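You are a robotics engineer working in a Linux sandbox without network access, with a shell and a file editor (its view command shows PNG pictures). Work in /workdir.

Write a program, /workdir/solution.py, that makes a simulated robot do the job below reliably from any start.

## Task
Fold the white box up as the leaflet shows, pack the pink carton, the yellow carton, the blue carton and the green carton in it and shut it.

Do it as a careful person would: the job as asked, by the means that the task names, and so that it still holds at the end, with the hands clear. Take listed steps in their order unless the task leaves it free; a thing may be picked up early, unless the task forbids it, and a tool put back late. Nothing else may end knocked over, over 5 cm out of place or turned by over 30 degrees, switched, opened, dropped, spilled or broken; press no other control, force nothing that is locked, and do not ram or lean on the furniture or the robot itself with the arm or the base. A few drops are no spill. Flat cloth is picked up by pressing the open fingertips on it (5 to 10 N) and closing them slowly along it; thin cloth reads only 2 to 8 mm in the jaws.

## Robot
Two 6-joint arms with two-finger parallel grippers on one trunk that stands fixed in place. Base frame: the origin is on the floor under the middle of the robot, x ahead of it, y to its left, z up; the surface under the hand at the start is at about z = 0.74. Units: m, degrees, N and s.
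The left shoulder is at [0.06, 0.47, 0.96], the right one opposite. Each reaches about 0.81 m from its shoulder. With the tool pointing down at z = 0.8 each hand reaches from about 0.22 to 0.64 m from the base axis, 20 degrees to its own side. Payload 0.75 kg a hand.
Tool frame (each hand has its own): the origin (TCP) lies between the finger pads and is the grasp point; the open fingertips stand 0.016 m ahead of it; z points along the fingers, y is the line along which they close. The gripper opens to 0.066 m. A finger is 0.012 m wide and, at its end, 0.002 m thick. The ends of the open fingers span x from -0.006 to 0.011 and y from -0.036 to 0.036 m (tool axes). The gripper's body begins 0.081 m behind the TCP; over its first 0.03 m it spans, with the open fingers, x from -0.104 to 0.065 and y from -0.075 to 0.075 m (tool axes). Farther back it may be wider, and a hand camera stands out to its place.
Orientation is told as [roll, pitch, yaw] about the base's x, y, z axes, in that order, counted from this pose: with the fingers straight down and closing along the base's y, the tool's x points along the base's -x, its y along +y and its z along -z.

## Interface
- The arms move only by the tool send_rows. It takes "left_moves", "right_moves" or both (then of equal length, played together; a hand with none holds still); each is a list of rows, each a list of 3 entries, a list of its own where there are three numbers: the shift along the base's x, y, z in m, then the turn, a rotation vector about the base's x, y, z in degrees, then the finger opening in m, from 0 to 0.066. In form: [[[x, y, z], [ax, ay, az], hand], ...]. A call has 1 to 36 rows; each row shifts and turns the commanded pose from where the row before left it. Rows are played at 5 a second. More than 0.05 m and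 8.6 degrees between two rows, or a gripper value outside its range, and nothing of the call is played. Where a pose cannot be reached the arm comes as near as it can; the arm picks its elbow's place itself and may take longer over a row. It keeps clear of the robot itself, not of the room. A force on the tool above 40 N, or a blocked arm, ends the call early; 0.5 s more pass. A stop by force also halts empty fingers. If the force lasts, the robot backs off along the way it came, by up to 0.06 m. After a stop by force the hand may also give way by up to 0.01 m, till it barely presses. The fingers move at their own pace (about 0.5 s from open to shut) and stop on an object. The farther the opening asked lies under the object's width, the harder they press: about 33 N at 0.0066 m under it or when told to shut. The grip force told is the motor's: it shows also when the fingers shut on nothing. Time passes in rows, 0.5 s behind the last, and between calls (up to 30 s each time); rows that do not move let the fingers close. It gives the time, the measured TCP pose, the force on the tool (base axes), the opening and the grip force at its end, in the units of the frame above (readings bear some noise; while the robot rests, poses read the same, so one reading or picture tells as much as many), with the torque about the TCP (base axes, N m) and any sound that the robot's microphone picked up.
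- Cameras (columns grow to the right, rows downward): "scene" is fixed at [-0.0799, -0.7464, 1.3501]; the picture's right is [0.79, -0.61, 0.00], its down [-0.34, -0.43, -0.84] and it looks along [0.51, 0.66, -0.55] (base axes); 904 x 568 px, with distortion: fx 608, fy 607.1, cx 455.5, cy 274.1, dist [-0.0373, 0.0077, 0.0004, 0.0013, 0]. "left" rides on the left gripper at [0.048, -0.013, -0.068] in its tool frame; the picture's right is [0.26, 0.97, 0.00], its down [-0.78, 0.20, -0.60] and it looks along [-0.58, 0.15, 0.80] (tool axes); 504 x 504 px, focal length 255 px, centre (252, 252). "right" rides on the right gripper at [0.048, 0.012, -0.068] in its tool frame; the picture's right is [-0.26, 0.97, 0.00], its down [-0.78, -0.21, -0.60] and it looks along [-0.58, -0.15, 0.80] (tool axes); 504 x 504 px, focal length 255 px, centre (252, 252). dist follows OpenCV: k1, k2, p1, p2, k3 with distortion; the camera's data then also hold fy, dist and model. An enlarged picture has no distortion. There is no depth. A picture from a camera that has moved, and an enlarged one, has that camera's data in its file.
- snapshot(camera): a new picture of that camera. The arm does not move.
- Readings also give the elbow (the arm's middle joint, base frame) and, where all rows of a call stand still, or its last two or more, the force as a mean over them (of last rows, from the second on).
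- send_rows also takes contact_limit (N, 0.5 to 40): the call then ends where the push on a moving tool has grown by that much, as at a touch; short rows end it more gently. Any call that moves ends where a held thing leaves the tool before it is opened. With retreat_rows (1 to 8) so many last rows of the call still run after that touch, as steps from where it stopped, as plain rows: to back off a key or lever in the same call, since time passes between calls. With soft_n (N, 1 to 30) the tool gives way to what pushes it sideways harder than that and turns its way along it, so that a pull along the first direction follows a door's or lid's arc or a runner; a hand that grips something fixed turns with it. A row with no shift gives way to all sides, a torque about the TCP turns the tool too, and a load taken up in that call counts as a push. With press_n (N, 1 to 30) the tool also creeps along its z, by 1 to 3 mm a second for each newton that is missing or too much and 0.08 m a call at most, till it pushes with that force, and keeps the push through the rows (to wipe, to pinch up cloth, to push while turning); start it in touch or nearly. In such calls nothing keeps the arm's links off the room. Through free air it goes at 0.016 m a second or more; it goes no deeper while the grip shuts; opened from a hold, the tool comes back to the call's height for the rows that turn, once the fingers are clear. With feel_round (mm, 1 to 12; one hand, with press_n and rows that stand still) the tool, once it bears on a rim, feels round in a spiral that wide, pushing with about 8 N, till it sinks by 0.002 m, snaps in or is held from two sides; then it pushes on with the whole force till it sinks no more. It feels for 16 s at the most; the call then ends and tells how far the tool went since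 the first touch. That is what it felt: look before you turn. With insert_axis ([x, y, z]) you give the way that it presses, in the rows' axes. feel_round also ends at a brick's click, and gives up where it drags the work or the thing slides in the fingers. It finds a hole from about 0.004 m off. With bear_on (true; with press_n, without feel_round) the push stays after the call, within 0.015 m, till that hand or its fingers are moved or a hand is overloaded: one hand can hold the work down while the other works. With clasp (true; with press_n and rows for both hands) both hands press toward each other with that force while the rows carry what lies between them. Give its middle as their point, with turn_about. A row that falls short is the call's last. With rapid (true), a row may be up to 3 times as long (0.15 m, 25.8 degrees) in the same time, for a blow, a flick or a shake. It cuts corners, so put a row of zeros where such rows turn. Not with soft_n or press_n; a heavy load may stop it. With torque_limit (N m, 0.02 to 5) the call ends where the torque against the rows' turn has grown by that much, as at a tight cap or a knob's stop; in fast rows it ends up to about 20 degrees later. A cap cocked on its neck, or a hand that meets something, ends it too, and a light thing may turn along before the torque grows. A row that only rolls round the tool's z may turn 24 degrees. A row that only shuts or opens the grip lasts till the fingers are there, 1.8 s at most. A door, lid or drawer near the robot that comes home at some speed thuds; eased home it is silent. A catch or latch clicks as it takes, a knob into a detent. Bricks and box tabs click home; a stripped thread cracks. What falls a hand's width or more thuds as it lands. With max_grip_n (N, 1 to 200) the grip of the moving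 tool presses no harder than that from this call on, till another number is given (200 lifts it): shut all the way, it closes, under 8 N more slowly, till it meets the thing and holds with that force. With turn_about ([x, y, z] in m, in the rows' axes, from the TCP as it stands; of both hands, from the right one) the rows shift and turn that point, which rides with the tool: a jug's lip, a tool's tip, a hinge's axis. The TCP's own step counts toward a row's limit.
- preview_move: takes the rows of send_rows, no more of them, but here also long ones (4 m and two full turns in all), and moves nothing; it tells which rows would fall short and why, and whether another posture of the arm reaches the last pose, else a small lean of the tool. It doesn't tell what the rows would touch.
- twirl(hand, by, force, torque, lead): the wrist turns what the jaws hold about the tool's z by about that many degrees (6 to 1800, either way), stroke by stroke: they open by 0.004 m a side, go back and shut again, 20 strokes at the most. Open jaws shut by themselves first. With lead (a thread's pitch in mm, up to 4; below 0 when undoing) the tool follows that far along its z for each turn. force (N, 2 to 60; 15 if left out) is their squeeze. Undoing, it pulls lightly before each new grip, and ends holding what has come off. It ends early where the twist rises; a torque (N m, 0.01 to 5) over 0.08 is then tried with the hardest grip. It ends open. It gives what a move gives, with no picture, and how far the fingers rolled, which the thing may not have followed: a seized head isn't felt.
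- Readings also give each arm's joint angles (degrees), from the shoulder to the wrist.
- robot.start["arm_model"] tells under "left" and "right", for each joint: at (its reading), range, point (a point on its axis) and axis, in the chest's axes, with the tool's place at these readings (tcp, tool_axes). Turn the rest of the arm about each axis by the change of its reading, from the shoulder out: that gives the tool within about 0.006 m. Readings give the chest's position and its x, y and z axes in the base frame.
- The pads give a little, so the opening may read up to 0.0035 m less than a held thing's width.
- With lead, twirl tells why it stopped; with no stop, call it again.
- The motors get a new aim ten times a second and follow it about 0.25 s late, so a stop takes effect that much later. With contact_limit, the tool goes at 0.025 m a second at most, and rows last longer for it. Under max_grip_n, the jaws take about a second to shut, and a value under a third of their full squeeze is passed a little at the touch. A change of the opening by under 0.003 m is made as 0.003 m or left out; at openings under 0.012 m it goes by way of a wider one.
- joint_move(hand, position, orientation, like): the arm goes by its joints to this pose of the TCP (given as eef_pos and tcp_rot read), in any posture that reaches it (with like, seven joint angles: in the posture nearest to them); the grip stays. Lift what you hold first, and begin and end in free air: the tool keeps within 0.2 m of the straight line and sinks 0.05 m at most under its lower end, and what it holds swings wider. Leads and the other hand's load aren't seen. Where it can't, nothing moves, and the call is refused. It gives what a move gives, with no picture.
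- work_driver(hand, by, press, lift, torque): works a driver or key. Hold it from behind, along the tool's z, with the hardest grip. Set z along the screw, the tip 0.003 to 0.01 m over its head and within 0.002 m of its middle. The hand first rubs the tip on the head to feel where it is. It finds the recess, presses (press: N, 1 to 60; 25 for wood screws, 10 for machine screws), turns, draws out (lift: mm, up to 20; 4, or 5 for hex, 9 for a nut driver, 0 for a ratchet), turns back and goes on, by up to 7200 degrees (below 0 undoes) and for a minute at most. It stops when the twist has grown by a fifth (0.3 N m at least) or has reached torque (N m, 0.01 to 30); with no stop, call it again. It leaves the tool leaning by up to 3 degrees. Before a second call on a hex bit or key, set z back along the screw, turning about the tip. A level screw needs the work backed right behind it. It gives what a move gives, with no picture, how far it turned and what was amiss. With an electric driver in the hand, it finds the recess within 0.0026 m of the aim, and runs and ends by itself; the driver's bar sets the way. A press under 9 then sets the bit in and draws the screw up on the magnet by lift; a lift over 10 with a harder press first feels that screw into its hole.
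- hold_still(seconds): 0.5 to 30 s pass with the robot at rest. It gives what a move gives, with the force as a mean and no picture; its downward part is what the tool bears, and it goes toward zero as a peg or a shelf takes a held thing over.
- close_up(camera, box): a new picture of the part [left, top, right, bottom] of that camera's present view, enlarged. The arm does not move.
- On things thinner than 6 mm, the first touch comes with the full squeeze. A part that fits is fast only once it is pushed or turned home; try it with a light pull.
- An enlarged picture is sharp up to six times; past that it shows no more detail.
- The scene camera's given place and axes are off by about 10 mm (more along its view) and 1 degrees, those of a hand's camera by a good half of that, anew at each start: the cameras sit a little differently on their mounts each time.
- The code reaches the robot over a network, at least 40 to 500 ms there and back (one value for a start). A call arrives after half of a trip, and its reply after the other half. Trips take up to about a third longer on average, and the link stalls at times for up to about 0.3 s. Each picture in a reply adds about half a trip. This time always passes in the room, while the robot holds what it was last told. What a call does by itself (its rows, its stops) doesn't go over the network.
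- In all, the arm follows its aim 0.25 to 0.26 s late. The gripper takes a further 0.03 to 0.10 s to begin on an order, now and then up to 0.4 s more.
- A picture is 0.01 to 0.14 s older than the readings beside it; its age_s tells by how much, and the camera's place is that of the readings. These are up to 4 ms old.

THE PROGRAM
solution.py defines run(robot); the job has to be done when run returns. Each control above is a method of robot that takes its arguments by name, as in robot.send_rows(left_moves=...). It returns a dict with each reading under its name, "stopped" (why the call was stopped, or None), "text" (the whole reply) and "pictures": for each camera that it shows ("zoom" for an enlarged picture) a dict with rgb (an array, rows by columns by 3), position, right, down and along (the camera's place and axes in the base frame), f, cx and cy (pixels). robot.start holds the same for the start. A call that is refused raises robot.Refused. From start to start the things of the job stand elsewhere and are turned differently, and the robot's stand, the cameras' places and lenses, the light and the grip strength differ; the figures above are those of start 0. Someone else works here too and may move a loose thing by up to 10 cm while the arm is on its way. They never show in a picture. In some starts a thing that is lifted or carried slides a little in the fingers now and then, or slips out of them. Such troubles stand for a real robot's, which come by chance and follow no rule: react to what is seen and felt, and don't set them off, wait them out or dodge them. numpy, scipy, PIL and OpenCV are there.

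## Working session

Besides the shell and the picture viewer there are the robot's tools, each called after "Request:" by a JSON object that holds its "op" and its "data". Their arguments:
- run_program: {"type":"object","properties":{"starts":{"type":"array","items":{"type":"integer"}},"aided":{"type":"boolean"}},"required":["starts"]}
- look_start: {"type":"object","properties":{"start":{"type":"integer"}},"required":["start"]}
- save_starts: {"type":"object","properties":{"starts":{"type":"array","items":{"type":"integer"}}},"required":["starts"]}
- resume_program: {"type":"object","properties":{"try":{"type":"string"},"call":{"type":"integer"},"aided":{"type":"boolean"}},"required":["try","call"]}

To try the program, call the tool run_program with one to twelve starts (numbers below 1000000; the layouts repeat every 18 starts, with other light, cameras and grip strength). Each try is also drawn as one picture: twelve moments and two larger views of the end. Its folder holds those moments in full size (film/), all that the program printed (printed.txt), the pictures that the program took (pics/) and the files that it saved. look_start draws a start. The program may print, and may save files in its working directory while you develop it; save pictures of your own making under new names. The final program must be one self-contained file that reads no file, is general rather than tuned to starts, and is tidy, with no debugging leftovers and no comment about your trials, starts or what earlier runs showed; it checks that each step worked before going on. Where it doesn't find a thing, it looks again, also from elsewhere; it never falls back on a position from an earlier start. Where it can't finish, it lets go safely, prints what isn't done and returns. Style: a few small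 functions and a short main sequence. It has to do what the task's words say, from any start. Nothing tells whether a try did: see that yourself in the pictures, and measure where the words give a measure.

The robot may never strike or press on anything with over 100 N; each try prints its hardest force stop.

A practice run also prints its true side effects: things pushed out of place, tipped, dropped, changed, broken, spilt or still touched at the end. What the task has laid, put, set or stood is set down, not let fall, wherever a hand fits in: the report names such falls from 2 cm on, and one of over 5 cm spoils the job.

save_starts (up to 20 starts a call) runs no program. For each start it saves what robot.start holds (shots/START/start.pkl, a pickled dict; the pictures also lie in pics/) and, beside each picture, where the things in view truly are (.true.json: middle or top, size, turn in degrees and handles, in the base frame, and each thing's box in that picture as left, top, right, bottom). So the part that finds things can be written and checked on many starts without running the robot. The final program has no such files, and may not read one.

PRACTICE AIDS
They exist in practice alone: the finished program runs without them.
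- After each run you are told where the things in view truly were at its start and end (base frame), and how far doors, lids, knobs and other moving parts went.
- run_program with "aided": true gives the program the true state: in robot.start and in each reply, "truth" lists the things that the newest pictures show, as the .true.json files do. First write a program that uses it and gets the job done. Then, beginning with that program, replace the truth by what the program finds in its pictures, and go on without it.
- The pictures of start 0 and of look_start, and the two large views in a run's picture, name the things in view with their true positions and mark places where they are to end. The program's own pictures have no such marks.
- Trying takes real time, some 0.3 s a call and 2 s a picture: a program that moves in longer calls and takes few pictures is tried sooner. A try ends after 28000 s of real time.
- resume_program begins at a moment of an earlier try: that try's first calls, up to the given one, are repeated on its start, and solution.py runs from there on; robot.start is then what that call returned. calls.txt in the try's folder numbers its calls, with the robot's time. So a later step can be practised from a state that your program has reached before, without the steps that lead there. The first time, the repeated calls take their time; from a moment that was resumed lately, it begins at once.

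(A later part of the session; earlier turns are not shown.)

```bash
cd /workdir && cat src/a_base.py
```

```text
"""Fold the white mailer box, pack the four cartons in it and shut it.

Lengths are in mm, angles in degrees, forces in N. The box's own axes: x to its right side,
y to its back wall, z up. A hand's pose is that of the point midway between its fingertips.
"""
import re
from collections import namedtuple
from functools import reduce
from itertools import product

import cv2
import numpy as np
from scipy.ndimage import map_coordinates, maximum_filter
from scipy.optimize import least_squares
from scipy.spatial.transform import Rotation

X, Y, Z = np.eye(3)


class Failed(Exception):
    """A step that could not be done."""


class Stopped(Failed):
    """A move that the robot cut short."""


# ---------------------------------------------------------------- geometry

def sin(a):
    return np.sin(np.radians(a))


def cos(a):
    return np.cos(np.radians(a))


def atan2(y, x):
    return np.degrees(np.arctan2(y, x))


def wrap(a):
    return (a + 180) % 360 - 180


def unit(v):
    return np.asarray(v, float) / np.linalg.norm(v)


def heading(angle):
    return np.array([cos(angle), sin(angle)])


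def level(angle):
    return np.array([cos(angle), sin(angle), 0])


def turn(vector):
    """Rotation matrix of a rotation vector."""
    return cv2.Rodrigues(np.radians(np.asarray(vector, float)))[0]


def turn_vector(R):
    return Rotation.from_matrix(R).as_rotvec(degrees=True)


def pointing_down(across):
    """Axes of a hand that points down and closes along this level direction."""
    return np.column_stack([np.cross(across, -Z), across, -Z])


def leaning_toward(way, lean):
    """Axes of a hand whose fingers slant this way, its camera under them."""
    return turn(Z * way) @ turn(Y * -lean) @ pointing_down(Y)


# ---------------------------------------------------------------- the arms

SHOULDER = {'left': np.array([60., 470, 960]), 'right': np.array([60., -470, 960])}
UPPER_ARM, FOREARM, WRIST, CRANK = 305.9, 300.0, 200.0, 11.31
WRIST_TO_TOOL = np.array([[0., 0, 1], [0, 1, 0], [-1, 0, 0]])
TIPS = np.array([3.6, 0, 16])
STIFFNESS = np.array([86, 530, 455, 100, 400, 100])  # N m per radian
OPEN = 66
PLATFORM_EDGE, PLATFORM_Z = 180, (770, 840)  # the robot's own platform overhangs the table

# press: force that the hand is to exert; finger: which fingertip exerts it (-1 or 1, 0 for both);
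# squeeze: how much narrower than the gap the fingers are told to be.
Pose = namedtuple('Pose', 'p R gap press finger squeeze', defaults=(np.zeros(3), 0, 0))


def forward(hand, q):
    F = turn(Z * q[0]) @ turn(Y * (q[1] + q[2] - 90))
    R = F @ turn(X * q[3]) @ turn(Y * q[4]) @ turn(X * q[5]) @ WRIST_TO_TOOL
    elbow = SHOULDER[hand] + turn(Z * q[0]) @ turn(Y * (q[1] + CRANK)) @ Z * UPPER_ARM
    return elbow + F[:, 0] * FOREARM + R @ (Z * WRIST + TIPS), R


def wrist_from_shoulder(hand, p, R):
    return p - R @ (Z * WRIST + TIPS) - SHOULDER[hand]


def inverse(hand, p, R, near=None):
    """Joint angles for a pose, or for many: those nearest to `near`, else those with the plain wrist."""
    x, y, z = wrist_from_shoulder(hand, p, R).T
    d = np.sqrt(x * x + y * y + z * z)
    up, down = (np.degrees(np.arccos(np.clip((a * a + d * d - b * b) / (2 * a * d), -1, 1)))
                for a, b in ((UPPER_ARM, FOREARM), (FOREARM, UPPER_ARM)))
    waist, slope = atan2(y, x), down - atan2(z, np.hypot(x, y))
    forearm = Rotation.from_euler('ZY', np.array([waist, slope]).T, degrees=True).as_matrix()
    W = (WRIST_TO_TOOL @ R.swapaxes(-1, -2) @ forearm).T
    q = np.array([waist, 90 + slope - down - up - CRANK, up + down + CRANK, atan2(W[1, 0], -W[2, 0]),
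                  atan2(np.hypot(*W[1:, 0]), W[0, 0]), atan2(W[0, 1], W[0, 2])]).T
    if near is None:
        return q
    flipped = q * [1, 1, 1, 1, -1, 1] + [0, 0, 0, 180, 0, 180]
    return min((near + wrap(c - near) for c in (q, flipped)), key=lambda c: abs(c - near).sum())


def hand_balls(pose):
    """The middles and radii of balls that fill a hand."""
    g = pose.gap / 2
    balls = np.array([(x, k * y, -back, radius) for k in (1, -1) for x, y, back, radius in (
        (0, g, 2, 4), (0, g, 16, 12), (-4, 1.1 * g, 61, 30), (-8, 40, 104, 37), (48, 12, 90, 16))]
        + [(-80, 0, -115, 26), (0, 0, -155, 42), (0, 0, -216, 42)])
    return pose.p[..., None, :] + balls[:, :3] @ pose.R.swapaxes(-1, -2), balls[:, 3]


def reach_to_spare(hand, pose):
    """By about how much a pose could shift before the arm is stretched or at a joint's end."""
    q = inverse(hand, pose.p, pose.R).T
    joints = np.min([68 - q[1], 174 - q[2], q[4] - 9, 122 - q[4], 168 - abs(q[3]), 168 - abs(q[5])], 0)
    return np.minimum(592 - np.linalg.norm(wrist_from_shoulder(hand, pose.p, pose.R), axis=-1), 4 * joints)


def off_platform(points):
    x, z = points[..., 0] - PLATFORM_EDGE, np.maximum(points[..., 2] - PLATFORM_Z[1], PLATFORM_Z[0] - points[..., 2])
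    return np.hypot(np.maximum(x, 0), np.maximum(z, 0)) + np.minimum(np.maximum(x, z), 0)


def between_hands(a, b):
    """The room between two hands in these poses."""
    (p, r), (q, s) = hand_balls(a), hand_balls(b)
    return (np.linalg.norm(p[:, None] - q, axis=-1) - r[:, None] - s).min()


def joint_play(q):
    """How far the joints sag under the arm's weight, and how far they trail for their friction."""
    hand = (turn(Y * (q[1] + q[2] - 90)) @ turn(X * q[3]) @ turn(Y * q[4]))[0, 0]
    elbow = 0.0152 * FOREARM * sin(q[1] + q[2]) + 0.745 * hand
    shoulder = elbow + 0.0309 * UPPER_ARM * sin(q[1] + CRANK)
    return (np.array([0, 0.11 * shoulder, 0.15 * elbow, 0, 0, 0]),
            np.array([0.19, 0.43 + 0.028 * abs(shoulder), 0.47, 0.2, 0.18, 0.2]))


def joint_give(hand, q, pose):
    """How far the joints' aims must lie beyond the joints for the hand to press as the pose asks."""
    def finger(angles):
        p, R = forward(hand, angles)
        return p + R[:, 1] * pose.finger * pose.gap / 2
    levers = np.array([finger(q + e * 0.1) - finger(q) for e in np.eye(6)]) / np.radians(0.1) / 1000
    return np.degrees(levers @ pose.press / STIFFNESS)


class Arm:
    """One arm: its readings, and the rows that bring it to a pose in spite of its soft joints."""

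    def __init__(self, hand, reply):
        self.hand = hand
        self.offset = np.zeros(6)
        self.read(reply)
        self.restart(min(OPEN, round(self.opening)))
        self.aim = self.tool(self.q - joint_play(self.q)[0])

    def tool(self, q):
        p, R = forward(self.hand, q)
        return p - R @ TIPS, R

    def read(self, reply):
        R = Rotation.from_euler('xyz', reply[self.hand + '_tcp_rot'], degrees=True).as_matrix() * [-1, 1, -1]
        p = np.array(reply[self.hand + '_eef_pos']) * 1000 + R @ TIPS
        m = -1 if self.hand == 'left' else 1
        self.q = inverse(self.hand, p, R, np.delete(reply[self.hand + '_joint angles'], 2) * [m, 1, 1, m, 1, m])
        self.opening = reply[self.hand + '_finger_gap'] * 1000
        self.grip = reply[self.hand + '_finger_force']
        self.force = np.array(reply[self.hand + '_force'])

    def restart(self, gap):
        """Go on from where the arm is, as the robot does after a stop."""
        self.want, self.driven, self.trail = self.q.copy(), self.q.copy(), np.zeros(6)
        self.aim, self.adrift = self.tool(self.q), True
        self.last = self.pose()._replace(gap=gap)

    def trim(self):
        """In free air: put the aim right by part of what the hand is off its goal."""
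        (p, R), (p0, R0) = self.tool(self.q), self.tool(self.want)
        k, self.adrift = 1 if self.adrift else 0.6, False
        self.aim = self.aim[0] + k * (p - p0), turn(k * turn_vector(R @ R0.T)) @ self.aim[1]

    def pose(self):
        return Pose(*forward(self.hand, self.q + self.offset), self.opening)

    def misreading(self):
        """How far the hand is from where the robot takes it to be, near the platform."""
        q = inverse(self.hand, np.array([255, -150, 745]), pointing_down(X))
        true, read = (p - R[:, 2] * 100 for p, R in (forward(self.hand, q), forward(self.hand, q - self.offset)))
        return true - read

    def goal(self):
        p, R = forward(self.hand, self.want + self.offset)
        return self.last._replace(p=p, R=R)

    def steps(self, poses, shift, angle):
        """The path through these poses, in steps of one row."""
        a, out = self.goal(), []
        for b in poses:
            w = turn_vector(b.R @ a.R.T)
            n = int(max(np.linalg.norm(b.p - a.p) / shift, np.linalg.norm(w) / angle) + 0.999) or 1
            out += [Pose(a.p + (b.p - a.p) * k, turn(w * k) @ a.R, a.gap + (b.gap - a.gap) * k,
                         a.press + (b.press - a.press) * k, b.finger or a.finger, b.squeeze)
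                    for k in np.arange(1, n + 1) / n]
            a = b
        return out

    def row(self, pose):
        wrist = wrist_from_shoulder(self.hand, pose.p, pose.R)
        p = pose.p - wrist * max(0, 1 - 598 / np.linalg.norm(wrist))
        self.want = inverse(self.hand, p, pose.R, self.want + self.offset) - self.offset
        self.trail = np.clip(self.trail + (self.want - self.driven) / 0.05, -1, 1)
        self.driven, self.last = self.want, pose
        give, (sag, play) = joint_give(self.hand, self.want, pose), joint_play(self.want)
        load = give / 0.06 * (np.linalg.norm(pose.press) > 15)
        q = self.want + give - sag + np.clip(self.trail + load, -1, 1) * play
        before, self.aim = self.aim, self.tool(q)
        return ((self.aim[0] - before[0]) / 1000, turn_vector(self.aim[1] @ before[1].T),
                float(np.clip(pose.gap - pose.squeeze, 0, OPEN)) / 1000)


# ---------------------------------------------------------------- the box as a model

CARD, HALF_CARD = 3, 1.5
SLOT_X, SLOT_Y = (35, 71), (-76.5, -72.5)
Panel = namedtuple('Panel', 'parent crease outward outline')


def make_panels():
    """The panels of the flat blank, parents first."""
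    def both(*half):
        return np.array([*half, *((-x, y) for x, y in half[::-1])], float)

    panels = {
        'base': Panel(None, (0, 0), (0, 1), both((96.5, -81.5), (96.5, 81.5))),
        'front wall': Panel('base', (0, -81.5), (0, -1), both((97.3, -135.5), (97.3, -81.5))),
        'wall top': Panel('front wall', (0, -135), (0, -1), both((93, -141.5), (93, -135))),
        'inner wall': Panel('wall top', (0, -141.5), (0, -1), both((90, -193.5), (93, -141.5))),
        'back wall': Panel('base', (0, 81.5), (0, 1), both((97, 81.5), (97, 135))),
        'lid': Panel('back wall', (0, 135), (0, 1), both((92.2, 135), (92.2, 287.2))),
        'lid flap': Panel('lid', (0, 287.2), (0, 1), both((86.7, 287.2), (75.3, 331.5)))}
    right = {
        'side': ('base', (96.5, 0), (1, 0), [(96.5, -78.5), (149.5, -78.5), (149.5, 78.5), (96.5, 78.5)]),
        'front ear': ('side', (123, -78.5), (0, -1),
                      [(99.5, -138.5), (138, -138.5), (148, -117), (148, -78.5), (99.5, -78.5)]),
        'back ear': ('side', (123, 78.5), (0, 1),
                     [(99.5, 78.5), (148, 78.5), (148, 117), (138, 138.5), (99.5, 138.5)]),
        'lid wing': ('lid', (92.2, 210), (1, 0),
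                     [(92.2, 139.3), (107.6, 146), (119.8, 159), (129.2, 174.3), (136.7, 190), (136.7, 264),
                      (92.2, 280.3)])}
    for side, k in (('left ', -1), ('right ', 1)):
        for name, (parent, crease, outward, outline) in right.items():
            panels[side + name] = Panel(side + parent if parent == 'side' else parent, (k * crease[0], crease[1]),
                                        (k * outward[0], outward[1]), (np.array(outline) * [k, 1])[::k])
    return panels


PANELS = make_panels()
NAMES = list(PANELS)


def carried_by(creases):
    """The numbers of the panels that turn with any of these creases."""
    def carried(name):
        return name is not None and (name in creases or carried(PANELS[name].parent))
    return [i for i, name in enumerate(NAMES) if carried(name)]


def bounds(outline):
    """The planes round a panel, its two faces first: their outward normals and their distances."""
    sides = np.roll(outline, -1, 0) - outline
    normals = sides[:, ::-1] * [1, -1] / np.linalg.norm(sides, axis=1)[:, None]
    return np.vstack([Z, -Z, np.insert(normals, 2, 0, 1)]), np.r_[HALF_CARD, HALF_CARD, (outline * normals).sum(1)]


BOUNDS = [bounds(panel.outline) for panel in PANELS.values()]


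def on_blank(xy):
    return any((normals[2:, :2] @ xy < distances[2:]).all() for normals, distances in BOUNDS)


def make_rims():
    """Points along the rims of all panels' faces: their panel, their place in the blank, and the rim's direction."""
    rows = [[0, k * x, y, HALF_CARD, 1, 0, 0] for k in (1, -1) for x in range(38, 70, 5) for y in SLOT_Y]
    for i, (name, panel) in enumerate(PANELS.items()):
        for a, b in zip(panel.outline, np.roll(panel.outline, -1, 0)):
            count = int(np.linalg.norm(b - a) / 5)
            for p in a + (b - a) * (np.arange(count)[:, None] + 0.5) / max(count, 1):
                if not (name == 'inner wall' and p[1] < -193 and SLOT_X[0] - 2 < abs(p[0]) < SLOT_X[1] + 2):
                    rows += [[i, *p, z, *unit(b - a), 0] for z in (HALF_CARD, -HALF_CARD)]
    rows = np.array(rows)
    return rows[:, 0].astype(int), rows[:, 1:4], rows[:, 4:]


RIM_PANEL, RIM_POINT, RIM_ALONG = make_rims()
# For each plane round each panel, whether it is white: faces and folds are, cut edges are brown.
WHITE = [np.array([True, True, *(on_blank((a + b) / 2 + n[:2]) for a, b, n in
                                 zip(panel.outline, np.roll(panel.outline, -1, 0), normals[2:]))])
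         for panel, (normals, _) in zip(PANELS.values(), BOUNDS)]


def place_panels(centre, yaw, angles):
    """For each panel, the turn and shift that take its middle plane from the flat blank to its place."""
    Rs, shifts = [turn(Z * yaw)], [centre + Z * HALF_CARD]
    for name, angle in zip(NAMES[1:], angles):
        panel = PANELS[name]
        parent, crease = NAMES.index(panel.parent), np.array([*panel.crease, 0])
        bend = turn(np.array([panel.outward[1], -panel.outward[0], 0]) * angle)
        shifts.append(shifts[parent] + Rs[parent] @ (crease - bend @ crease))
        Rs.append(Rs[parent] @ bend)
    return np.array(Rs), np.array(shifts)


def rim_points(Rs, shifts, k):
    return np.einsum('nij,nj->ni', Rs[RIM_PANEL[k]], RIM_POINT[k]) + shifts[RIM_PANEL[k]]


def cast_rays(Rs, shifts, eye, points):
    """For the rays from the eye through these points: 1 where they meet white card, and how far before the point."""
    nearest, white = np.full(len(points), np.inf), np.zeros(len(points), int)
    for i, (normals, distances) in enumerate(BOUNDS):
        start, rays = (eye - shifts[i]) @ Rs[i], (points - eye) @ Rs[i]
        slope = normals @ rays.T + 1e-12
        t = (distances - normals @ start)[:, None] / slope
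        entering = np.where(slope < 0, t, 0)
        enter = entering.max(0)
        k = np.flatnonzero((enter > 0) & (enter < np.minimum(nearest, np.where(slope > 0, t, np.inf).min(0))))
        nearest[k], white[k] = enter[k], WHITE[i][entering[:, k].argmax(0)]
        if i == 0:
            x, y, _ = (start + rays[k] * enter[k, None]).T
            white[k[(SLOT_X[0] < abs(x)) & (abs(x) < SLOT_X[1]) & (SLOT_Y[0] < y) & (y < SLOT_Y[1])]] = 0
    return white, (1 - nearest) * np.linalg.norm(points - eye, axis=1)


# ---------------------------------------------------------------- pictures

Camera = namedtuple('Camera', 'R eye f centre')
SIZE = 504
TIP_CORNERS = np.array([[5.2, -33, 0], [-5.1, -33, 0], [-5.1, 33, 0], [5.2, 33, 0]])
# The ways in which the flanks of each open finger leave its end, as the right hand's camera sees them.
FLANKS = np.array([[[-39, 22.5], [-8.2, 44]], [[21, 40], [45, 4]]])


def pixels(camera, points):
    d = (points - camera.eye) @ camera.R
    return camera.centre + camera.f * d[..., :2] / np.maximum(d[..., 2:], 1)


def brightness(picture):
    """Log brightness, in which an edge is as high in shadow as in light, and brown is dark."""
    return cv2.GaussianBlur(np.log(picture['rgb'] @ np.float32([0.05, 0.25, 0.7]) + 25), (0, 0), 0.8)


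def sample(image, uv):
    return map_coordinates(image, [uv[..., 1], uv[..., 0]], order=1, mode='nearest')


def find_steps(image, uv, normals, reach):
    """How far along each normal the best step from bright to dark lies, and its height."""
    s = np.arange(-reach - 1, reach + 1.1, 0.5)
    values = sample(image, uv[:, None] + normals[:, None] * s[:, None])
    drop, s = values[:, :-4] - values[:, 4:], s[2:-2]
    k = np.clip((drop * np.exp(-0.5 * (s / reach) ** 2)).argmax(1), 1, len(s) - 2)
    a, b, c = (drop[np.arange(len(k)), k + j] for j in (-1, 0, 1))
    return s[k] + np.clip(0.25 * (a - c) / np.minimum(a - 2 * b + c, -1e-6), -0.5, 0.5), b


def edge_maps(image, radius):
    """For each of 24 directions, whether the picture steps down that way within so many pixels."""
    dx, dy = (cv2.Sobel(image, -1, *order, scale=-1 / 8) for order in ((1, 0), (0, 1)))
    disc = cv2.getStructuringElement(cv2.MORPH_ELLIPSE, (2 * radius + 1,) * 2)
    steps = (dx * c + dy * s - 2 * abs(dx * s - dy * c)
             for c, s in np.float32([(cos(a), sin(a)) for a in range(0, 360, 15)]))
    return np.array([cv2.GaussianBlur(cv2.dilate(np.clip(step / 0.035 - 0.3, 0, 1), disc), (0, 0), radius / 2)
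                     for step in steps])


def edge_response(maps, uv, normals):
    cells, way = np.int32(np.clip(uv + 0.5, 0, SIZE - 1)), atan2(normals[..., 1], normals[..., 0])
    return maps[np.int32(way / 15 + 24.5) % 24, cells[..., 1], cells[..., 0]]


def finger_edges(corners):
    """Points along the flank, end and flank of each open finger, given its end's corners, and their inward normals."""
    corners = corners.reshape(-1, 2, 2, 2)
    outlines = np.concatenate([corners[:, :, :1] + FLANKS[:, :1], corners, corners[:, :, 1:] + FLANKS[:, 1:]], 2)
    t = np.diff(outlines, axis=2)[..., None, :]
    uv = outlines[:, :, :3, None] + t * np.linspace(0.13, 0.87, 12)[:, None]
    return uv, t[..., ::-1] * [-1, 1] / np.linalg.norm(t, axis=-1, keepdims=True) + 0 * uv


def find_corners(image, corners, reach):
    """The corners of the fingers' ends where their edges meet in the picture, and the share of edges found."""
    uv, normals = (v.reshape(-1, 2) for v in finger_edges(corners))
    gap, height = find_steps(image, uv, normals, reach)
    lines = np.array([cv2.fitLine(np.float32(points), cv2.DIST_HUBER, 0, 0.01, 0.01).reshape(2, 2)
                      for points in (uv + normals * gap[:, None]).reshape(6, -1, 2)], float)
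    return np.array([a[1] + a[0] * np.linalg.lstsq(np.column_stack([a[0], -b[0]]), b[1] - a[1], rcond=None)[0][0]
                     for a, b in zip(lines[[0, 1, 3, 4]], lines[[1, 2, 4, 5]])]), (height > 0.25).mean()


Mount = namedtuple('Mount', 'camera clear misfit')


def find_mount(arm, picture):
    """Where the camera sits on the hand, from the open fingertips, and which pixels they leave clear."""
    p, R = forward(arm.hand, arm.q)
    axes = np.column_stack([picture['right'], picture['down'], picture['along']])
    camera = Camera(R.T @ axes, (np.array(picture['position']) * 1000 - p) @ R, picture['f'],
                    np.array([picture['cx'], picture['cy']]) - 0.5)
    k = 1 if arm.hand == 'right' else -1
    image = brightness(picture)[:, ::k].copy()

    def corners_from(eye):
        return (pixels(camera._replace(eye=eye), TIP_CORNERS * [1, k, 1]) - camera.centre) * [k, 1] + camera.centre

    eyes = camera.eye + np.mgrid[-18:19:1.5, -18:19:1.5, -18:19:2].reshape(3, -1).T
    scores = edge_response(edge_maps(image, 3), *finger_edges(corners_from(eyes[:, None]))).sum((1, 2, 3))
    corners = corners_from(eyes[scores.argmax()])
    for reach in (6, 4, 3):
        corners, share = find_corners(image, corners, reach)
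    fit = least_squares(lambda eye: (corners_from(eye) - corners).ravel(), camera.eye, loss='soft_l1')
    clear = np.ones(image.shape, np.uint8)
    for (a, b), (u, v) in zip(corners_from(fit.x).reshape(2, 2, 2), FLANKS):
        cv2.fillPoly(clear, [np.int32([a + 15 * u, a, b, b + 15 * v])], 0)
    clear = cv2.erode(clear, np.ones((15, 15), np.uint8))[:, ::k] > 0
    return Mount(camera._replace(eye=fit.x), clear, abs(fit.fun).max() + 5 * (1 - share))


# ---------------------------------------------------------------- where everything is

# The estimate: per arm six joint offsets and the camera's tilt on its mount; the box's place and yaw;
# the creases' angles; and the small error that each picture's pose has of its own.
ARM_PART = {'right': slice(0, 9), 'left': slice(9, 18)}
CENTRE, YAW, ANGLES, JITTER = slice(18, 21), 21, slice(22, 36), slice(36, 42)
PLACE = [18, 19, YAW]
ARM_SPREAD, JITTER_SPREAD = [1.2, 0.7, 0.7, 2, 1.5, 2, 0.6, 0.6, 0.6], [0.3, 0.3, 0.3, 0.15, 0.15, 0.15]


def angle_index(name):
    return ANGLES.start + NAMES.index(name) - 1


Fit = namedtuple('Fit', 'score share x covariance expected found')


def shows_crease(fit, name):
    """Whether the picture bears out the angle of this crease."""
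    expected, found = (np.isin(RIM_PANEL[k], carried_by([name])).sum() for k in (fit.expected, fit.found))
    return found >= max(8, 0.44 * expected)


def bent(x, name, angle):
    return np.where(np.arange(len(x)) == angle_index(name), angle, x)


class View:
    """What a hand's camera sees from one pose, and how well an estimate agrees with its picture."""

    def __init__(self, hand, q, mount, x, other_hand, picture=None):
        self.hand, self.q, self.mount = hand, q.copy(), mount
        camera = self.camera(x)
        grid = np.moveaxis(np.mgrid[2:SIZE:4, 2:SIZE:4][::-1], 0, -1)
        rays = np.insert((grid - camera.centre) / camera.f, 2, 1, -1) @ camera.R.T
        rays /= np.linalg.norm(rays, axis=-1, keepdims=True)
        free = np.all([camera.eye[0] + rays[..., 0] / np.minimum(rays[..., 2], -0.01) * (z - camera.eye[2])
                       > PLATFORM_EDGE + 10 for z in PLATFORM_Z], 0)
        for middle, radius in zip(*hand_balls(other_hand)):
            middle = middle - camera.eye
            free &= rays @ middle < np.sqrt(max(middle @ middle - (radius + 14) ** 2, 0))
        self.clear = np.pad((free & mount.clear[2::4, 2::4])[1:-1, 1:-1], 1)
        if picture:
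            self.rgb, self.image = picture['rgb'], brightness(picture)
            self.brown = cv2.GaussianBlur(np.log(self.rgb + np.float32(20)) @ np.float32([1, 0, -1]), (0, 0), 1)

    def camera(self, x):
        part, jitter = x[ARM_PART[self.hand]], x[JITTER]
        p, R = forward(self.hand, self.q + part[:6])
        R = turn(jitter[3:]) @ R @ turn(part[6:])
        return self.mount.camera._replace(R=R @ self.mount.camera.R, eye=p + jitter[:3] + R @ self.mount.camera.eye)

    def shows(self, uv):
        cells = np.int32(np.clip(uv, 0, SIZE - 1)) // 4
        return self.clear[cells[..., 1], cells[..., 0]]

    def edges(self, x, unsure=()):
        """The rims at which white ends: their numbers, points, ways from white to dark, and ways along them."""
        camera, (Rs, shifts) = self.camera(x), place_panels(x[CENTRE], x[YAW], x[ANGLES])
        points = rim_points(Rs, shifts, slice(None))
        along = np.einsum('nij,nj->ni', Rs[RIM_PANEL], RIM_ALONG)
        k = np.flatnonzero(~np.isin(RIM_PANEL, carried_by(unsure)))
        across = np.cross(along, points - camera.eye)
        across *= (np.linalg.norm(points - camera.eye, axis=1) / camera.f / np.linalg.norm(across, axis=1))[:, None]
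        for width in (0.1, 1.6):
            (a, hidden), (b, covered) = (cast_rays(Rs, shifts, camera.eye, points[k] + across[k] * w)
                                         for w in (-width, width))
            across[k] *= (a - b)[:, None]
            k = k[a > b] if width > 1 else k[(a != b) & (np.maximum(hidden, covered) < 3)]
        return k, points[k], across[k], along[k]

    def project(self, camera, points, out, along):
        """Pixels, normals in the picture, and weights (0 where an edge can't be seen)."""
        uv = pixels(camera, points)
        t = pixels(camera, points + along) - uv
        length = np.hypot(t[..., 0], t[..., 1]) + 1e-9
        normals = t[..., ::-1] * [1, -1] / length[..., None]
        width = ((pixels(camera, points + out) - uv) * normals).sum(-1)
        usable = self.shows(uv) & ((points - camera.eye) @ camera.R[:, 2] > 20)
        return uv, normals * np.sign(width)[..., None], usable * np.minimum(length, 1)

    def seen_edges(self, x, unsure=()):
        """The rims in sight: their numbers, pixels, normals and weights, and how the estimate moves them."""
        k, *edges = self.edges(x, unsure)
        uv, normals, weight = self.project(self.camera(x), *edges)
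        k, uv, normals, weight = (v[weight > 0] for v in (k, uv, normals, weight))
        J, camera = np.zeros((len(k), len(x))), self.camera(x)
        points = rim_points(*place_panels(x[CENTRE], x[YAW], x[ANGLES]), k)
        for i, nudged in enumerate(x + np.eye(len(x)) * 0.01):
            moved = (pixels(camera, rim_points(*place_panels(nudged[CENTRE], nudged[YAW], nudged[ANGLES]), k))
                     if CENTRE.start <= i < ANGLES.stop else pixels(self.camera(nudged), points))
            J[:, i] = ((moved - uv) * normals).sum(1) / 0.01
        return k, uv, normals, weight, J

    def doubt_left(self, x, covariance, wanted):
        """How unsure a picture from here would leave these parts of the estimate."""
        *_, weight, J = self.seen_edges(x)
        after = np.linalg.inv(np.linalg.inv(covariance) + J.T @ (J * weight[:, None]) / 25)
        return np.log(np.diag(after)[wanted]).sum() / 2

    def support(self, maps, *edges):
        uv, normals, weight = self.project(*edges)
        return (weight * (edge_response(maps, uv, normals) - 0.35)).sum(-1)

    def strip_support(self, x):
        """How much browner than their surroundings the cut edges are that face the camera."""
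        camera, (Rs, shifts) = self.camera(x), place_panels(x[CENTRE], x[YAW], x[ANGLES])
        k = np.flatnonzero(RIM_POINT[:, 2] < 0)
        normals = Rs[RIM_PANEL[k]][:, :, 2]
        points = rim_points(Rs, shifts, k) + normals * HALF_CARD
        white, before = cast_rays(Rs, shifts, camera.eye, points)
        along = np.einsum('nij,nj->ni', Rs[RIM_PANEL[k]], RIM_ALONG[k])
        uv, across, weight = self.project(camera, points, normals, along)
        width = abs(((pixels(camera, points + normals * CARD) - uv) * across).sum(1))
        beside = np.maximum(*(sample(self.brown, uv + across * (width[:, None] / 2 + 3) * side) for side in (1, -1)))
        return (weight * (np.clip(sample(self.brown, uv) - beside, 0, 0.15) - 0.02))[
            (white == 0) & (abs(before) < 1) & (width > 1.2)].sum()

    def likely_places(self, x, shift, angle, unsure=()):
        """Estimates with the box shifted and turned, by up to so much, to where the picture may show it."""
        camera, (_, points, out, along) = self.camera(x), self.edges(x, unsure)
        step, every = max(3, shift / 14), 1 + int(shift > 25) + int(shift > 60)
        maps = edge_maps(self.image, int(np.clip(0.7 * step * camera.f / (camera.eye[2] - x[CENTRE][2]), 3, 8)))
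        grid, yaws = np.arange(-shift, shift + 0.1, step), np.arange(-angle, angle + 0.1, step * 0.4)
        shifts = np.stack([*np.meshgrid(grid, grid), np.zeros((len(grid),) * 2)], -1)
        scores = np.array([self.support(maps, camera, (points[::every] - x[CENTRE]) @ R + x[CENTRE] + shifts[:, :, None],
                                        out[::every] @ R, along[::every] @ R) for R in map(turn, np.outer(yaws, -Z))])
        scores -= (shifts ** 2).sum(-1) / shift ** 2
        peaks = np.argwhere((scores == maximum_filter(scores, 3)) & (scores >= min(0.6 * scores.max(), scores.max())))
        for i, j, k in sorted(peaks, key=lambda peak: -scores[tuple(peak)])[:5]:
            guess = x.copy()
            guess[PLACE] += [*shifts[j, k, :2], yaws[i]]
            yield guess

    def likely_angles(self, x, name, low, high):
        """Estimates with a crease at the angles that the picture may show."""
        camera, maps = self.camera(x), edge_maps(self.image, 2)
        guesses = [bent(x, name, angle) for angle in np.arange(low, high + 0.1, 2)]
        scores = np.array([self.support(maps, camera, *self.edges(g)[1:]) + 8 * self.strip_support(g) for g in guesses])
        return [guesses[i] for i in np.argsort(-scores) if scores[i] == maximum_filter(scores, 7)[i]][:3]

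    def fit(self, mean, covariance, x, unsure=()):
        """Kalman update from the cut edges, begun at x."""
        root = np.linalg.cholesky(covariance)
        z = np.linalg.solve(root, x - mean)
        for reach in (12, 8, 6, 4, 3, 3):
            k, uv, normals, seen, J = self.seen_edges(x, unsure)
            gap, height = find_steps(self.image, uv, normals, reach)
            weight = seen * np.clip((height - 0.05) / 0.15, 0, 1) * self.shows(uv + normals * gap[:, None])
            J, step = J @ root, np.zeros(len(x))
            for scale in reach / np.array([1, 2, 4, 5]):
                w = weight / (1 + ((gap - J @ step) / scale) ** 2) ** 2 / max(2, reach / 1.5) ** 2
                information = J.T @ (J * w[:, None]) + np.eye(len(x))
                step = np.linalg.solve(information, J.T @ (w * gap) - z)
            z = z + step
            x = mean + root @ z
        found = (abs(gap - J @ step) < 1.5) & (height > 0.08)
        return Fit(seen[found].sum() - 0.7 * seen[~found].sum() - z @ z / 3, seen[found].sum() / (seen.sum() + 8), x,
                   root @ np.linalg.inv(information) @ root.T, k, k[found])
```

```bash
cd /workdir && cat src/b_cell.py src/b_room.py
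```

```text
Crease = namedtuple('Crease', 'name low high')  # a crease whose angle is known to lie in this range only
PARK = {'left': Pose(np.array([300., 300, 950]), pointing_down(level(50)), OPEN),
        'right': Pose(np.array([310., -420, 950]), pointing_down(level(90)), OPEN)}


class Cell:
    """The robot's two arms, and what it knows of the box and of the things round it."""

    def __init__(self, robot):
        self.robot = robot
        self.reply = robot.hold_still(seconds=0.5)
        self.left, self.right = self.arms = [Arm(hand, self.reply) for hand in ('left', 'right')]
        self.mounts, self.obstacles, self.missed_places, self.table_edge, self.cartons = {}, [], [], 0, {}
        self.clicks, self.sight, self.fit = 0, None, None
        self.x = np.zeros(JITTER.stop)
        self.x[CENTRE], self.x[YAW] = (370, -190, 740), 180
        self.covariance = np.diag(np.square(ARM_SPREAD * 2 + [1, 1, 2, 1] + [0.2] * 14 + JITTER_SPREAD))

    def at(self, x, y, z=0.0):
        """A point of the box's axes in the robot's."""
        return self.x[CENTRE] + self.way(x, y, z)

    def way(self, x, y, z=0.0):
        return turn(Z * self.x[YAW]) @ np.array([x, y, z], float)

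    def angle(self, name):
        return self.x[angle_index(name)]

    def rims(self):
        return rim_points(*place_panels(self.x[CENTRE], self.x[YAW], self.x[ANGLES]), slice(None, None, 9))

    def expect(self, name, angle, spread):
        self.forget(angle_index(name), spread)
        self.x[angle_index(name)] = angle

    def forget(self, index, spread):
        for i, s in np.broadcast(np.arange(len(self.x))[index], spread):
            self.covariance[i], self.covariance[:, i] = 0, 0
            self.covariance[i, i] = s * s

    def clearance(self, points):
        """How far these points are from the things that stand about."""
        return reduce(np.minimum, (reduce(np.maximum, (points @ normal - distance for normal, distance in planes))
                                   for planes in self.obstacles), np.full(points.shape[:-1], 200.))

    def room(self, arm, pose):
        """By about how much a pose could shift and still be taken; one that presses needs the table under it."""
        middles, radii = hand_balls(pose)
        on_table = pose.p[..., 0] + pose.R[..., 0, 1] * pose.finger * pose.gap / 2 - self.table_edge
        free = np.minimum(self.clearance(middles), off_platform(middles - arm.misreading()))
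        return np.min([reach_to_spare(arm.hand, pose), (free - radii).min(-1), on_table + 200 * (not pose.press.any())], 0)

    def other(self, arm):
        return self.left if arm is self.right else self.right

    def note(self, reply):
        self.reply = reply
        self.clicks += reply['text'].count('click')
        for arm in self.arms:
            arm.read(reply)

    def wait(self, seconds):
        self.note(self.robot.hold_still(seconds=seconds))

    def move(self, arm, poses, shift=28, angle=5.5, **options):
        """Go through these poses; tells whether the hand kept what it held."""
        rows = []
        for offset, spin, gap in map(arm.row, arm.steps(poses, shift, angle)):
            n = 1 + int(max(np.linalg.norm(offset) / 0.048, np.linalg.norm(spin) / 8.3))
            rows += [[(offset / n).tolist(), (spin / n).tolist(), gap]] * n
        for i in range(0, len(rows), 36):
            self.note(self.robot.send_rows(**{arm.hand + '_moves': rows[i:i + 36]}, **options))
            if self.reply['stopped'] or 'out of reach' in self.reply['text']:
                self.recover(arm)
                return False
        return True

    def recover(self, moved):
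        """A stop ends what both arms were told. If only a grip was lost, the other hand presses again."""
        stopped, other = self.reply['stopped'], self.other(moved)
        holding = other.goal()
        for arm in self.arms if stopped else [moved]:
            arm.restart(arm.last.gap)
        if not stopped or 'held thing' not in stopped:
            raise Stopped(f'the {moved.hand} hand cannot get where it is needed')
        if holding.press.any():
            self.move(other, [holding])

    def travel(self, arm, pose, margin=15):
        """Up over the box, across by the joints, and down to a pose in free air."""
        def above(step, height):
            middles, radii = hand_balls(step)
            return step._replace(p=step.p + Z * max(0, height - (middles[:, 2] - radii).min()), press=np.zeros(3))

        def path(height):
            start, end = above(arm.goal(), height), above(pose, height)
            q0, q1 = inverse(arm.hand, start.p, start.R, arm.want), inverse(arm.hand, end.p, end.R)
            return [start] + [above(Pose(*forward(arm.hand, q), pose.gap), height)
                              for q in np.linspace(q0, q1, int(abs(q1 - q0).max() / 12) + 2)[1:]]

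        lowest = max(self.rims()[:, 2].max(), self.x[CENTRE][2] + 55) + margin
        across = max(map(path, lowest + np.array([0, 30, 60])),
                     key=lambda steps: min([8] + [self.room(arm, step) for step in steps[1:-1]]))
        kept = self.move(arm, across + [pose], shift=38, angle=7)
        if kept:
            arm.trim()
        return kept

    def park(self, arm):
        if np.linalg.norm(arm.goal().p - PARK[arm.hand].p) > 60:
            self.travel(arm, PARK[arm.hand])

    def view(self, arm, picture=None):
        picture = picture or self.robot.snapshot(camera=arm.hand)['pictures'][arm.hand]
        known = self.mounts.get(arm.hand)
        if not known or known.misfit > 3.5 and arm.opening > OPEN - 1:
            self.mounts[arm.hand] = min(filter(None, [known, find_mount(arm, picture)]), key=lambda m: m.misfit)
        return View(arm.hand, arm.q, self.mounts[arm.hand], self.x, self.other(arm).pose(), picture)

    def doubts(self, shift, angle, crease):
        """The estimate's covariance, if the box may have moved so far and this crease was bent."""
        variance = np.zeros(len(self.x))
        variance[PLACE] = np.square([shift, shift, angle]) / 4
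        for i in carried_by([name for name in NAMES[1:] if self.angle(name) > 20]):
            variance[angle_index(NAMES[i])] = 4
        if crease:
            variance[angle_index(crease.name)] = (crease.high - crease.low) ** 2 / 4
        return self.covariance + np.diag(variance)

    def look(self, arm, shift=24, angle=8, crease=None, moved=True, least=0.55, picture=None):
        """Take a picture, seek the box within `shift` and `angle` of its place, and tell whether it was found."""
        self.x[JITTER] = 0
        self.forget(JITTER, JITTER_SPREAD)
        self.sight = view = self.view(arm, picture)
        covariance, unsure = self.doubts(shift * moved, angle * moved, crease), [crease.name] if crease else []
        fits = []
        for x in view.likely_places(self.x, shift, angle, unsure):
            guesses = view.likely_angles(view.fit(self.x, covariance, x, unsure).x, *crease) if crease else [x]
            mean = bent(self.x, crease.name, (crease.low + crease.high) / 2) if crease else self.x
            fits += [view.fit(mean, covariance, guess) for guess in guesses]
            self.fit = max(fits, key=lambda fit: fit.score)
            if self.fit.share > 0.8:
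                break
        if self.fit.share < least or crease and not shows_crease(self.fit, crease.name):
            return False
        self.x, self.covariance = self.fit.x, self.fit.covariance
        for each in self.arms:
            each.offset = self.x[ARM_PART[each.hand]][:6].copy()
        return True

    def confirm(self, arm):
        """Look at the box from just above where the hand is about to work."""
        if not self.look(arm, 7, 2, least=0.42):
            raise Failed('the box is not where it was')

    def most_telling(self, arm, poses, covariance, wanted, guesses):
        """Those poses that have room, in the order of the doubt that a picture from there would leave."""
        other, choices = self.other(arm).pose(), []
        for pose in poses:
            if self.room(arm, pose) > 8 and between_hands(pose, other) > 35:
                q = inverse(arm.hand, pose.p, pose.R)
                view = View(arm.hand, q - arm.offset, self.mounts[arm.hand], self.x, other)
                doubt = max(view.doubt_left(x, covariance, wanted) for x in guesses)
                choices.append((doubt + abs(q - arm.q).max() / 100, pose))
        return [pose for _, pose in sorted(choices, key=lambda choice: choice[0])]

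    def viewpoints(self, arm, point, height, crease):
        wanted = PLACE + [angle_index(crease.name)] * 2 if crease else PLACE
        guesses = [bent(self.x, crease.name, a) for a in np.linspace(crease.low, crease.high, 3)] if crease else [self.x]
        axes = [turn(Z * spin) @ pointing_down(unit(arm.goal().R[:, 1] * [1, 1, 0])) for spin in (0, 70, -70)]
        poses = [Pose(self.at(*point, height) + R[:, 0] * 30 + (dx, dy, 0), R, OPEN)
                 for R, dx, dy in product(axes, (-80, 0, 80), (-80, 0, 80))]
        return self.most_telling(arm, poses, self.doubts(20, 6, crease), wanted, guesses)

    def inspect(self, point=(0, 0), shift=20, angle=6, crease=None):
        """Look at this point of the box from above, and if the box isn't found, from elsewhere and more widely."""
        for height, rank in ((160, 0), (190, 2), (230, 0), (230, 4), (260, 8)):
            poses = self.viewpoints(self.right, point, height, crease)
            if poses:
                self.travel(self.right, poses[min(rank, len(poses) - 1)])
                if self.look(self.right, shift, angle, crease):
                    return
                shift, angle = min(shift * 2.5, 130), min(angle * 2.5, 40)
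                crease = crease and crease._replace(low=max(0, crease.low - 25), high=min(120, crease.high + 15))
            point = np.multiply(point, 0.6)
        raise Failed('the box is lost from sight')

    def hands_off(self):
        """Let go of whatever the hands hold, and lift them clear."""
        for arm in self.arms:
            for _ in range(3):
                try:
                    pose = arm.pose()._replace(gap=min(OPEN, arm.opening + 14))
                    if pose.p[2] < self.x[CENTRE][2] + 150:
                        self.move(arm, [pose, pose, pose._replace(p=pose.p - pose.R[:, 2] * 45 + Z * 25)],
                                  shift=12, max_grip_n=200)
                    self.park(arm)
                    break
                except Stopped:
                    self.wait(1)

    def repeat(self, stroke, done, tries, what, crease=None):
        """Make a stroke till its work is done; after a mishap, let go and look at the box afresh."""
        for _ in range(tries):
            if done():
                return
            try:
                stroke()
            except Failed as mishap:
                print(f'Trying again: {mishap}.')
                self.hands_off()
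                self.inspect(np.multiply(PANELS[crease].crease, 0.6) if crease else (0, 0), 45, 12,
                             Crease(crease, 0, 115) if crease else None)
        if not done():
            raise Failed(what)


# ---------------------------------------------------------------- the table, and where on it the box has room

TABLE_GRID = np.stack(np.meshgrid(np.arange(200, 700, 4.), np.arange(-720, 400, 4.), indexing='ij'), -1)
PLACES = np.array(list(product(range(250, 481, 10), range(-320, -19, 10), range(140, 221, 8))), float)
SIDES = 'left side', 'right side'
DEPTH_NEEDED = 528


def carton_colours(rgb):
    """For each carton, in the order of packing, the pixels that have its colour."""
    red, green, blue = np.moveaxis(np.log(cv2.GaussianBlur(rgb, (0, 0), 0.8) + np.float32(12)), -1, 0)
    u, v, lit = red - green, blue - green, rgb.max(-1) > 40
    return {'pink': lit & (u + v > 0.14) & (u > 0.1), 'yellow': lit & (2.2 * u + v < -0.32) & (u > -0.04),
            'blue': lit & (v - u > 0.22) & (v > -0.02), 'green': lit & (u < -0.1) & (v < 0.6 * u)}


def find_footprints(cell, views):
    """The outlines of what is lighter or browner than the table, and whether each is the low board with the cartons."""
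    points, raster = np.insert(TABLE_GRID, 2, cell.x[CENTRE][2], -1), np.zeros(TABLE_GRID.shape[:2], np.uint8)
    blank, votes, coloured = raster.copy(), np.zeros(raster.shape), raster.copy()
    for panel in PANELS.values():
        corners = np.array([cell.at(*corner)[:2] for corner in panel.outline]) - TABLE_GRID[0, 0]
        cv2.fillPoly(blank, [np.int32(corners[:, ::-1] / 4 + 0.5)], 1)
    open_table = (cv2.dilate(blank, np.ones((5, 5))) == 0) & (points[..., 0] > cell.table_edge)
    for view in views:
        camera = view.camera(cell.x)
        uv = np.float32(pixels(camera, points))
        shown = open_table & view.shows(uv) & (np.linalg.norm(points - camera.eye, axis=-1) < 620)
        rgb = cv2.remap(cv2.blur(view.rgb, (3, 3)), uv[..., 0], uv[..., 1], cv2.INTER_LINEAR)
        if shown.sum() > 1500:
            red, warmth = rgb[..., 0], (rgb[..., 0] + 8.) / (rgb[..., 2] + 8.)
            table = np.percentile(red[shown], 35)
            wooden = (red > 0.9 * table) & (warmth > 1.17 * np.median(warmth[shown]))
            votes += shown * ((red > 1.45 * table) + 3 * wooden - 0.42)
            coloured |= shown & np.any(list(carton_colours(rgb).values()), 0)
    mask = cv2.morphologyEx(np.uint8(votes > 0), cv2.MORPH_OPEN, np.ones((3, 3)))
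    for contour in cv2.findContours(mask, cv2.RETR_EXTERNAL, cv2.CHAIN_APPROX_SIMPLE)[0]:
        if cv2.contourArea(contour) > 100:
            hull = cv2.approxPolyDP(cv2.convexHull(contour, clockwise=True), 1, True)[:, 0]
            yield hull[:, ::-1] * 4 + TABLE_GRID[0, 0], (cv2.fillPoly(raster.copy(), [hull], 1) & coloured).sum() > 40


def planes_round(outline, low, table):
    """Planes that enclose a thing: they lean back like the leaflet, whose ends are seen less surely than its foot."""
    normals, distances = (v[2:] for v in bounds(outline))
    distances = distances + 2 + 25 * normals[:, 1] ** 2 * (not low)
    return [((normal + Z * 0.6) / 1.17, (distance + 0.6 * table) / 1.17)
            for normal, distance in zip(normals, distances)] + [(Z, table + 33)] * int(low)


def nudge_back(cell, outline):
    """Where the leaflet leaves too little depth for the box, push it back a little; gives the shift."""
    edges = np.roll(outline, -1, 0) - outline
    foot = edges[:, 1].argmin()
    middle, way = outline[foot] + edges[foot] / 2, atan2(edges[foot, 0], -edges[foot, 1])
    shift = min(DEPTH_NEEDED - middle[0], 28)
    if shift < 6 or edges[foot, 1] > -200 or abs(way) > 25:
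        return 0
    poses = [Pose(np.array([*middle, cell.x[CENTRE][2] + z]) + level(way) * ahead, leaning_toward(way, 28), 0)
             for ahead, z in ((-25, 40), (-12, 10), (shift + 2, 10), (-12, 25))]
    cell.travel(cell.right, poses[0])
    cell.move(cell.right, poses[1:], shift=6)
    cell.park(cell.right)
    log('NUDGE', middle, way, shift)
    return heading(way) * shift


def calibrate(cell, arm):
    """Look at the flat blank in several postures, which tells how far the arm's joints are from their readings."""
    views, wanted = [], [*range(JITTER.stop)[ARM_PART[arm.hand]][:6], CENTRE.stop - 1]
    for rank in range(8):
        poses = []
        for y, height, spin, lean in product((-200, -70, 70, 200, 320), (90, 160), (-110, -55, 0, 55, 110), (0, 25)):
            across = unit(np.cross(Z, cell.at(0, y) - SHOULDER[arm.hand]))
            poses.append(Pose(cell.at(0, y, height), turn(across * -lean) @ turn(Z * spin) @ pointing_down(across), OPEN))
        poses = cell.most_telling(arm, poses, cell.covariance, wanted, [cell.x])
        if not poses:
            raise Failed(f'the box is out of the {arm.hand} hand\'s reach')
        cell.travel(arm, poses[min(2 * (rank - len(views)), len(poses) - 1)])
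        if cell.look(arm, 30, 8, moved=False):
            views.append(cell.sight)
            if len(views) == 4:
                return views
        else:
            cell.park(arm)
            cell.inspect((0, 60), 45, 12)
            cell.park(cell.right)
    raise Failed('the box cannot be made out')


def survey(cell):
    """Find the box, the arms' errors and what stands near."""
    pictures = cell.robot.start['pictures']
    cell.view(cell.left, pictures['left'])
    if not cell.look(cell.right, 160, 180, picture=pictures['right']):
        for y in (-140, -60, -220):
            cell.travel(cell.right, Pose(np.array([360., y, 1000]), pointing_down(X), OPEN))
            if cell.look(cell.right, 160, 180):
                break
        else:
            raise Failed('the box is not to be seen')
    cell.table_edge = min(cell.at(x, 0)[0] for x in (-149.5, 149.5)) - 15
    views = []
    for arm, lookouts in ((cell.right, ((330, -380, 90), (330, -170, 90))), (cell.left, ((330, 40, 90), (400, 260, 20)))):
        cell.park(cell.other(arm))
        views += calibrate(cell, arm)
        for x, y, across in lookouts:
            cell.travel(arm, Pose(np.array([x, y, 990.]), pointing_down(level(across)), OPEN))
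            views.append(cell.view(arm))
    cell.park(cell.left)
    for outline, low in find_footprints(cell, views):
        cell.obstacles.append(planes_round(outline + (0 if low else nudge_back(cell, outline)), low, cell.x[CENTRE][2]))


def along_with_box(cell, places, points):
    """Where these points come to if the box goes to each of these places, and how they turn."""
    Rs = Rotation.from_euler('z', places[:, 2:] - cell.x[YAW], degrees=True).as_matrix()
    return (points - cell.x[CENTRE]) @ Rs.swapaxes(1, 2) + np.insert(places[:, :2], 2, cell.x[CENTRE][2], 1)[:, None], Rs


def room_at(cell, places, paths):
    """The room that the hands would have on these paths (an arm and its poses) with the box at each of these places."""
    rooms = []
    for arm, *poses in paths:
        points, Rs = along_with_box(cell, places, np.array([pose.p for pose in poses]))
        poses = [pose._replace(p=points[:, i], R=Rs @ pose.R) for i, pose in enumerate(poses)]
        wrist_wraps = abs(np.diff([inverse(arm.hand, pose.p, pose.R) for pose in poses], axis=0)) > 180
        rooms += [cell.room(arm, pose) for pose in poses] + [np.where(wrist_wraps.any((0, 2)), -40, 60)]
    return np.min(rooms, 0)


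def grip_from_above(x, name, point, side):
    """Place and axes of a hand that holds a side wall or an ear at this point of the blank."""
    (Rs, shifts), k = place_panels(x[CENTRE], x[YAW], x[ANGLES]), NAMES.index(name)
    across, down = Rs[k][:, 2] * side, Rs[k][:, 0] * -np.sign(point[0])
    return Rs[k] @ (*point, 0) + shifts[k], np.column_stack([np.cross(across, down), across, down])


def handles(cell):
    """The ways of moving the box: by a raised side wall, or else with the fingertips on its base."""
    grips = [Pose(*grip_from_above(cell.x, name, (np.sign(PANELS[name].crease[0]) * 132, y), side), 30)
             for name, y, side in product(SIDES, (20, -45), (1, -1)) if cell.angle(name) > 55]
    return grips or [Pose(cell.at(x, 20, CARD), pointing_down(cell.way(0, side)), OPEN, -Z * 14)
                     for x, side in product((-60, 60), (1, -1))]


def best_move(cell, places, rooms):
    """The handle and the place, out of these, that give most room for the least way; and that room."""
    here, arm = cell.x[PLACE], cell.right
    way = np.column_stack([places[:, :2] - here[:2], wrap(places[:, 2] - here[2])])
    cost = 0.02 * np.hypot(way[:, 0], way[:, 1]) + 0.06 * abs(way[:, 2])
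    rooms = np.minimum(rooms, places[:, 0] - cell.table_edge - 30)
    for part, allowance in ((1, 0), (0.65, 10), (0.3, 20)):
        rims = along_with_box(cell, here + way * part, cell.rims())[0]
        rooms = np.minimum(rooms, np.minimum(cell.clearance(rims), off_platform(rims)).min(-1) + allowance + 4)
    for missed in cell.missed_places:
        rooms = rooms - 8 * (abs(places - missed) < (25, 25, 9)).all(1)
    choices = []
    for grip in handles(cell):
        with_grip = np.minimum(rooms, np.minimum(room_at(cell, places, [(arm, grip)]), cell.room(arm, grip)) * 4)
        with_grip[abs(way[:, 2]) > (5 if grip.press.any() else 50)] = -np.inf
        score = np.minimum(with_grip, 24) - cost
        choices.append((score.max(), grip, (here + way)[score.argmax()], with_grip[score.argmax()]))
    return max(choices, key=lambda choice: choice[0])[1:]


def slide_box(cell, grip, place):
    """Take the box by this handle and slide it over the table to another place."""
    arm, start = cell.right, cell.x[PLACE]
    count = int(max(np.linalg.norm(place[:2] - start[:2]) / 12, abs(place[2] - start[2]) / 3)) + 2
    points, Rs = along_with_box(cell, np.linspace(start, place, count), grip.p[None])
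    path = [grip._replace(p=p, R=R @ grip.R, gap=OPEN * grip.press.any()) for p, R in zip(points[:, 0], Rs)]

    def lifted(pose, rise, gap):
        return Pose(pose.p - pose.R[:, 2] * rise, pose.R, gap)

    cell.park(cell.left)
    cell.travel(arm, lifted(grip, 50, OPEN))
    cell.confirm(arm)
    cell.move(arm, [lifted(grip, rise, grip.gap) for rise in (25, 0)], shift=12)
    cell.move(arm, path[:1], max_grip_n=20)
    cell.move(arm, path, shift=15)
    cell.x[PLACE] = place
    cell.move(arm, [lifted(path[-1], rise, grip.gap) for rise in (0, 0, 50)], max_grip_n=200)
    cell.inspect((0, 60), 36, 10)
    if (abs(cell.x[PLACE] - place) > (10, 10, 4)).any():
        cell.missed_places.append(place)


def make_room(cell, plans):
    """Choose among the plans for a step; if the hands have no room for any, slide the box to where they have."""
    for moves in range(5):
        rooms = {key: room_at(cell, cell.x[PLACE][None], needs)[0] for key, needs in plans().items()}
        key = max(rooms, key=lambda key: min(rooms[key], 12))
        if rooms[key] > 4 or moves == 4:
            break
        grip, place, room = best_move(cell, PLACES, np.max([room_at(cell, PLACES, n) for n in plans().values()], 0))
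        if room < rooms[key] + 5:
            break
        slide_box(cell, grip, place)
    return key


def turn_box_round(cell):
    """Turn the box some way toward having its front on the left, where both hands reach it."""
    places = PLACES[PLACES[:, 2] == 180] * [1, 1, 0] + Z * (cell.x[YAW] + np.clip(wrap(180 - cell.x[YAW]), -40, 40))
    slide_box(cell, *best_move(cell, places, 24)[:2])
```

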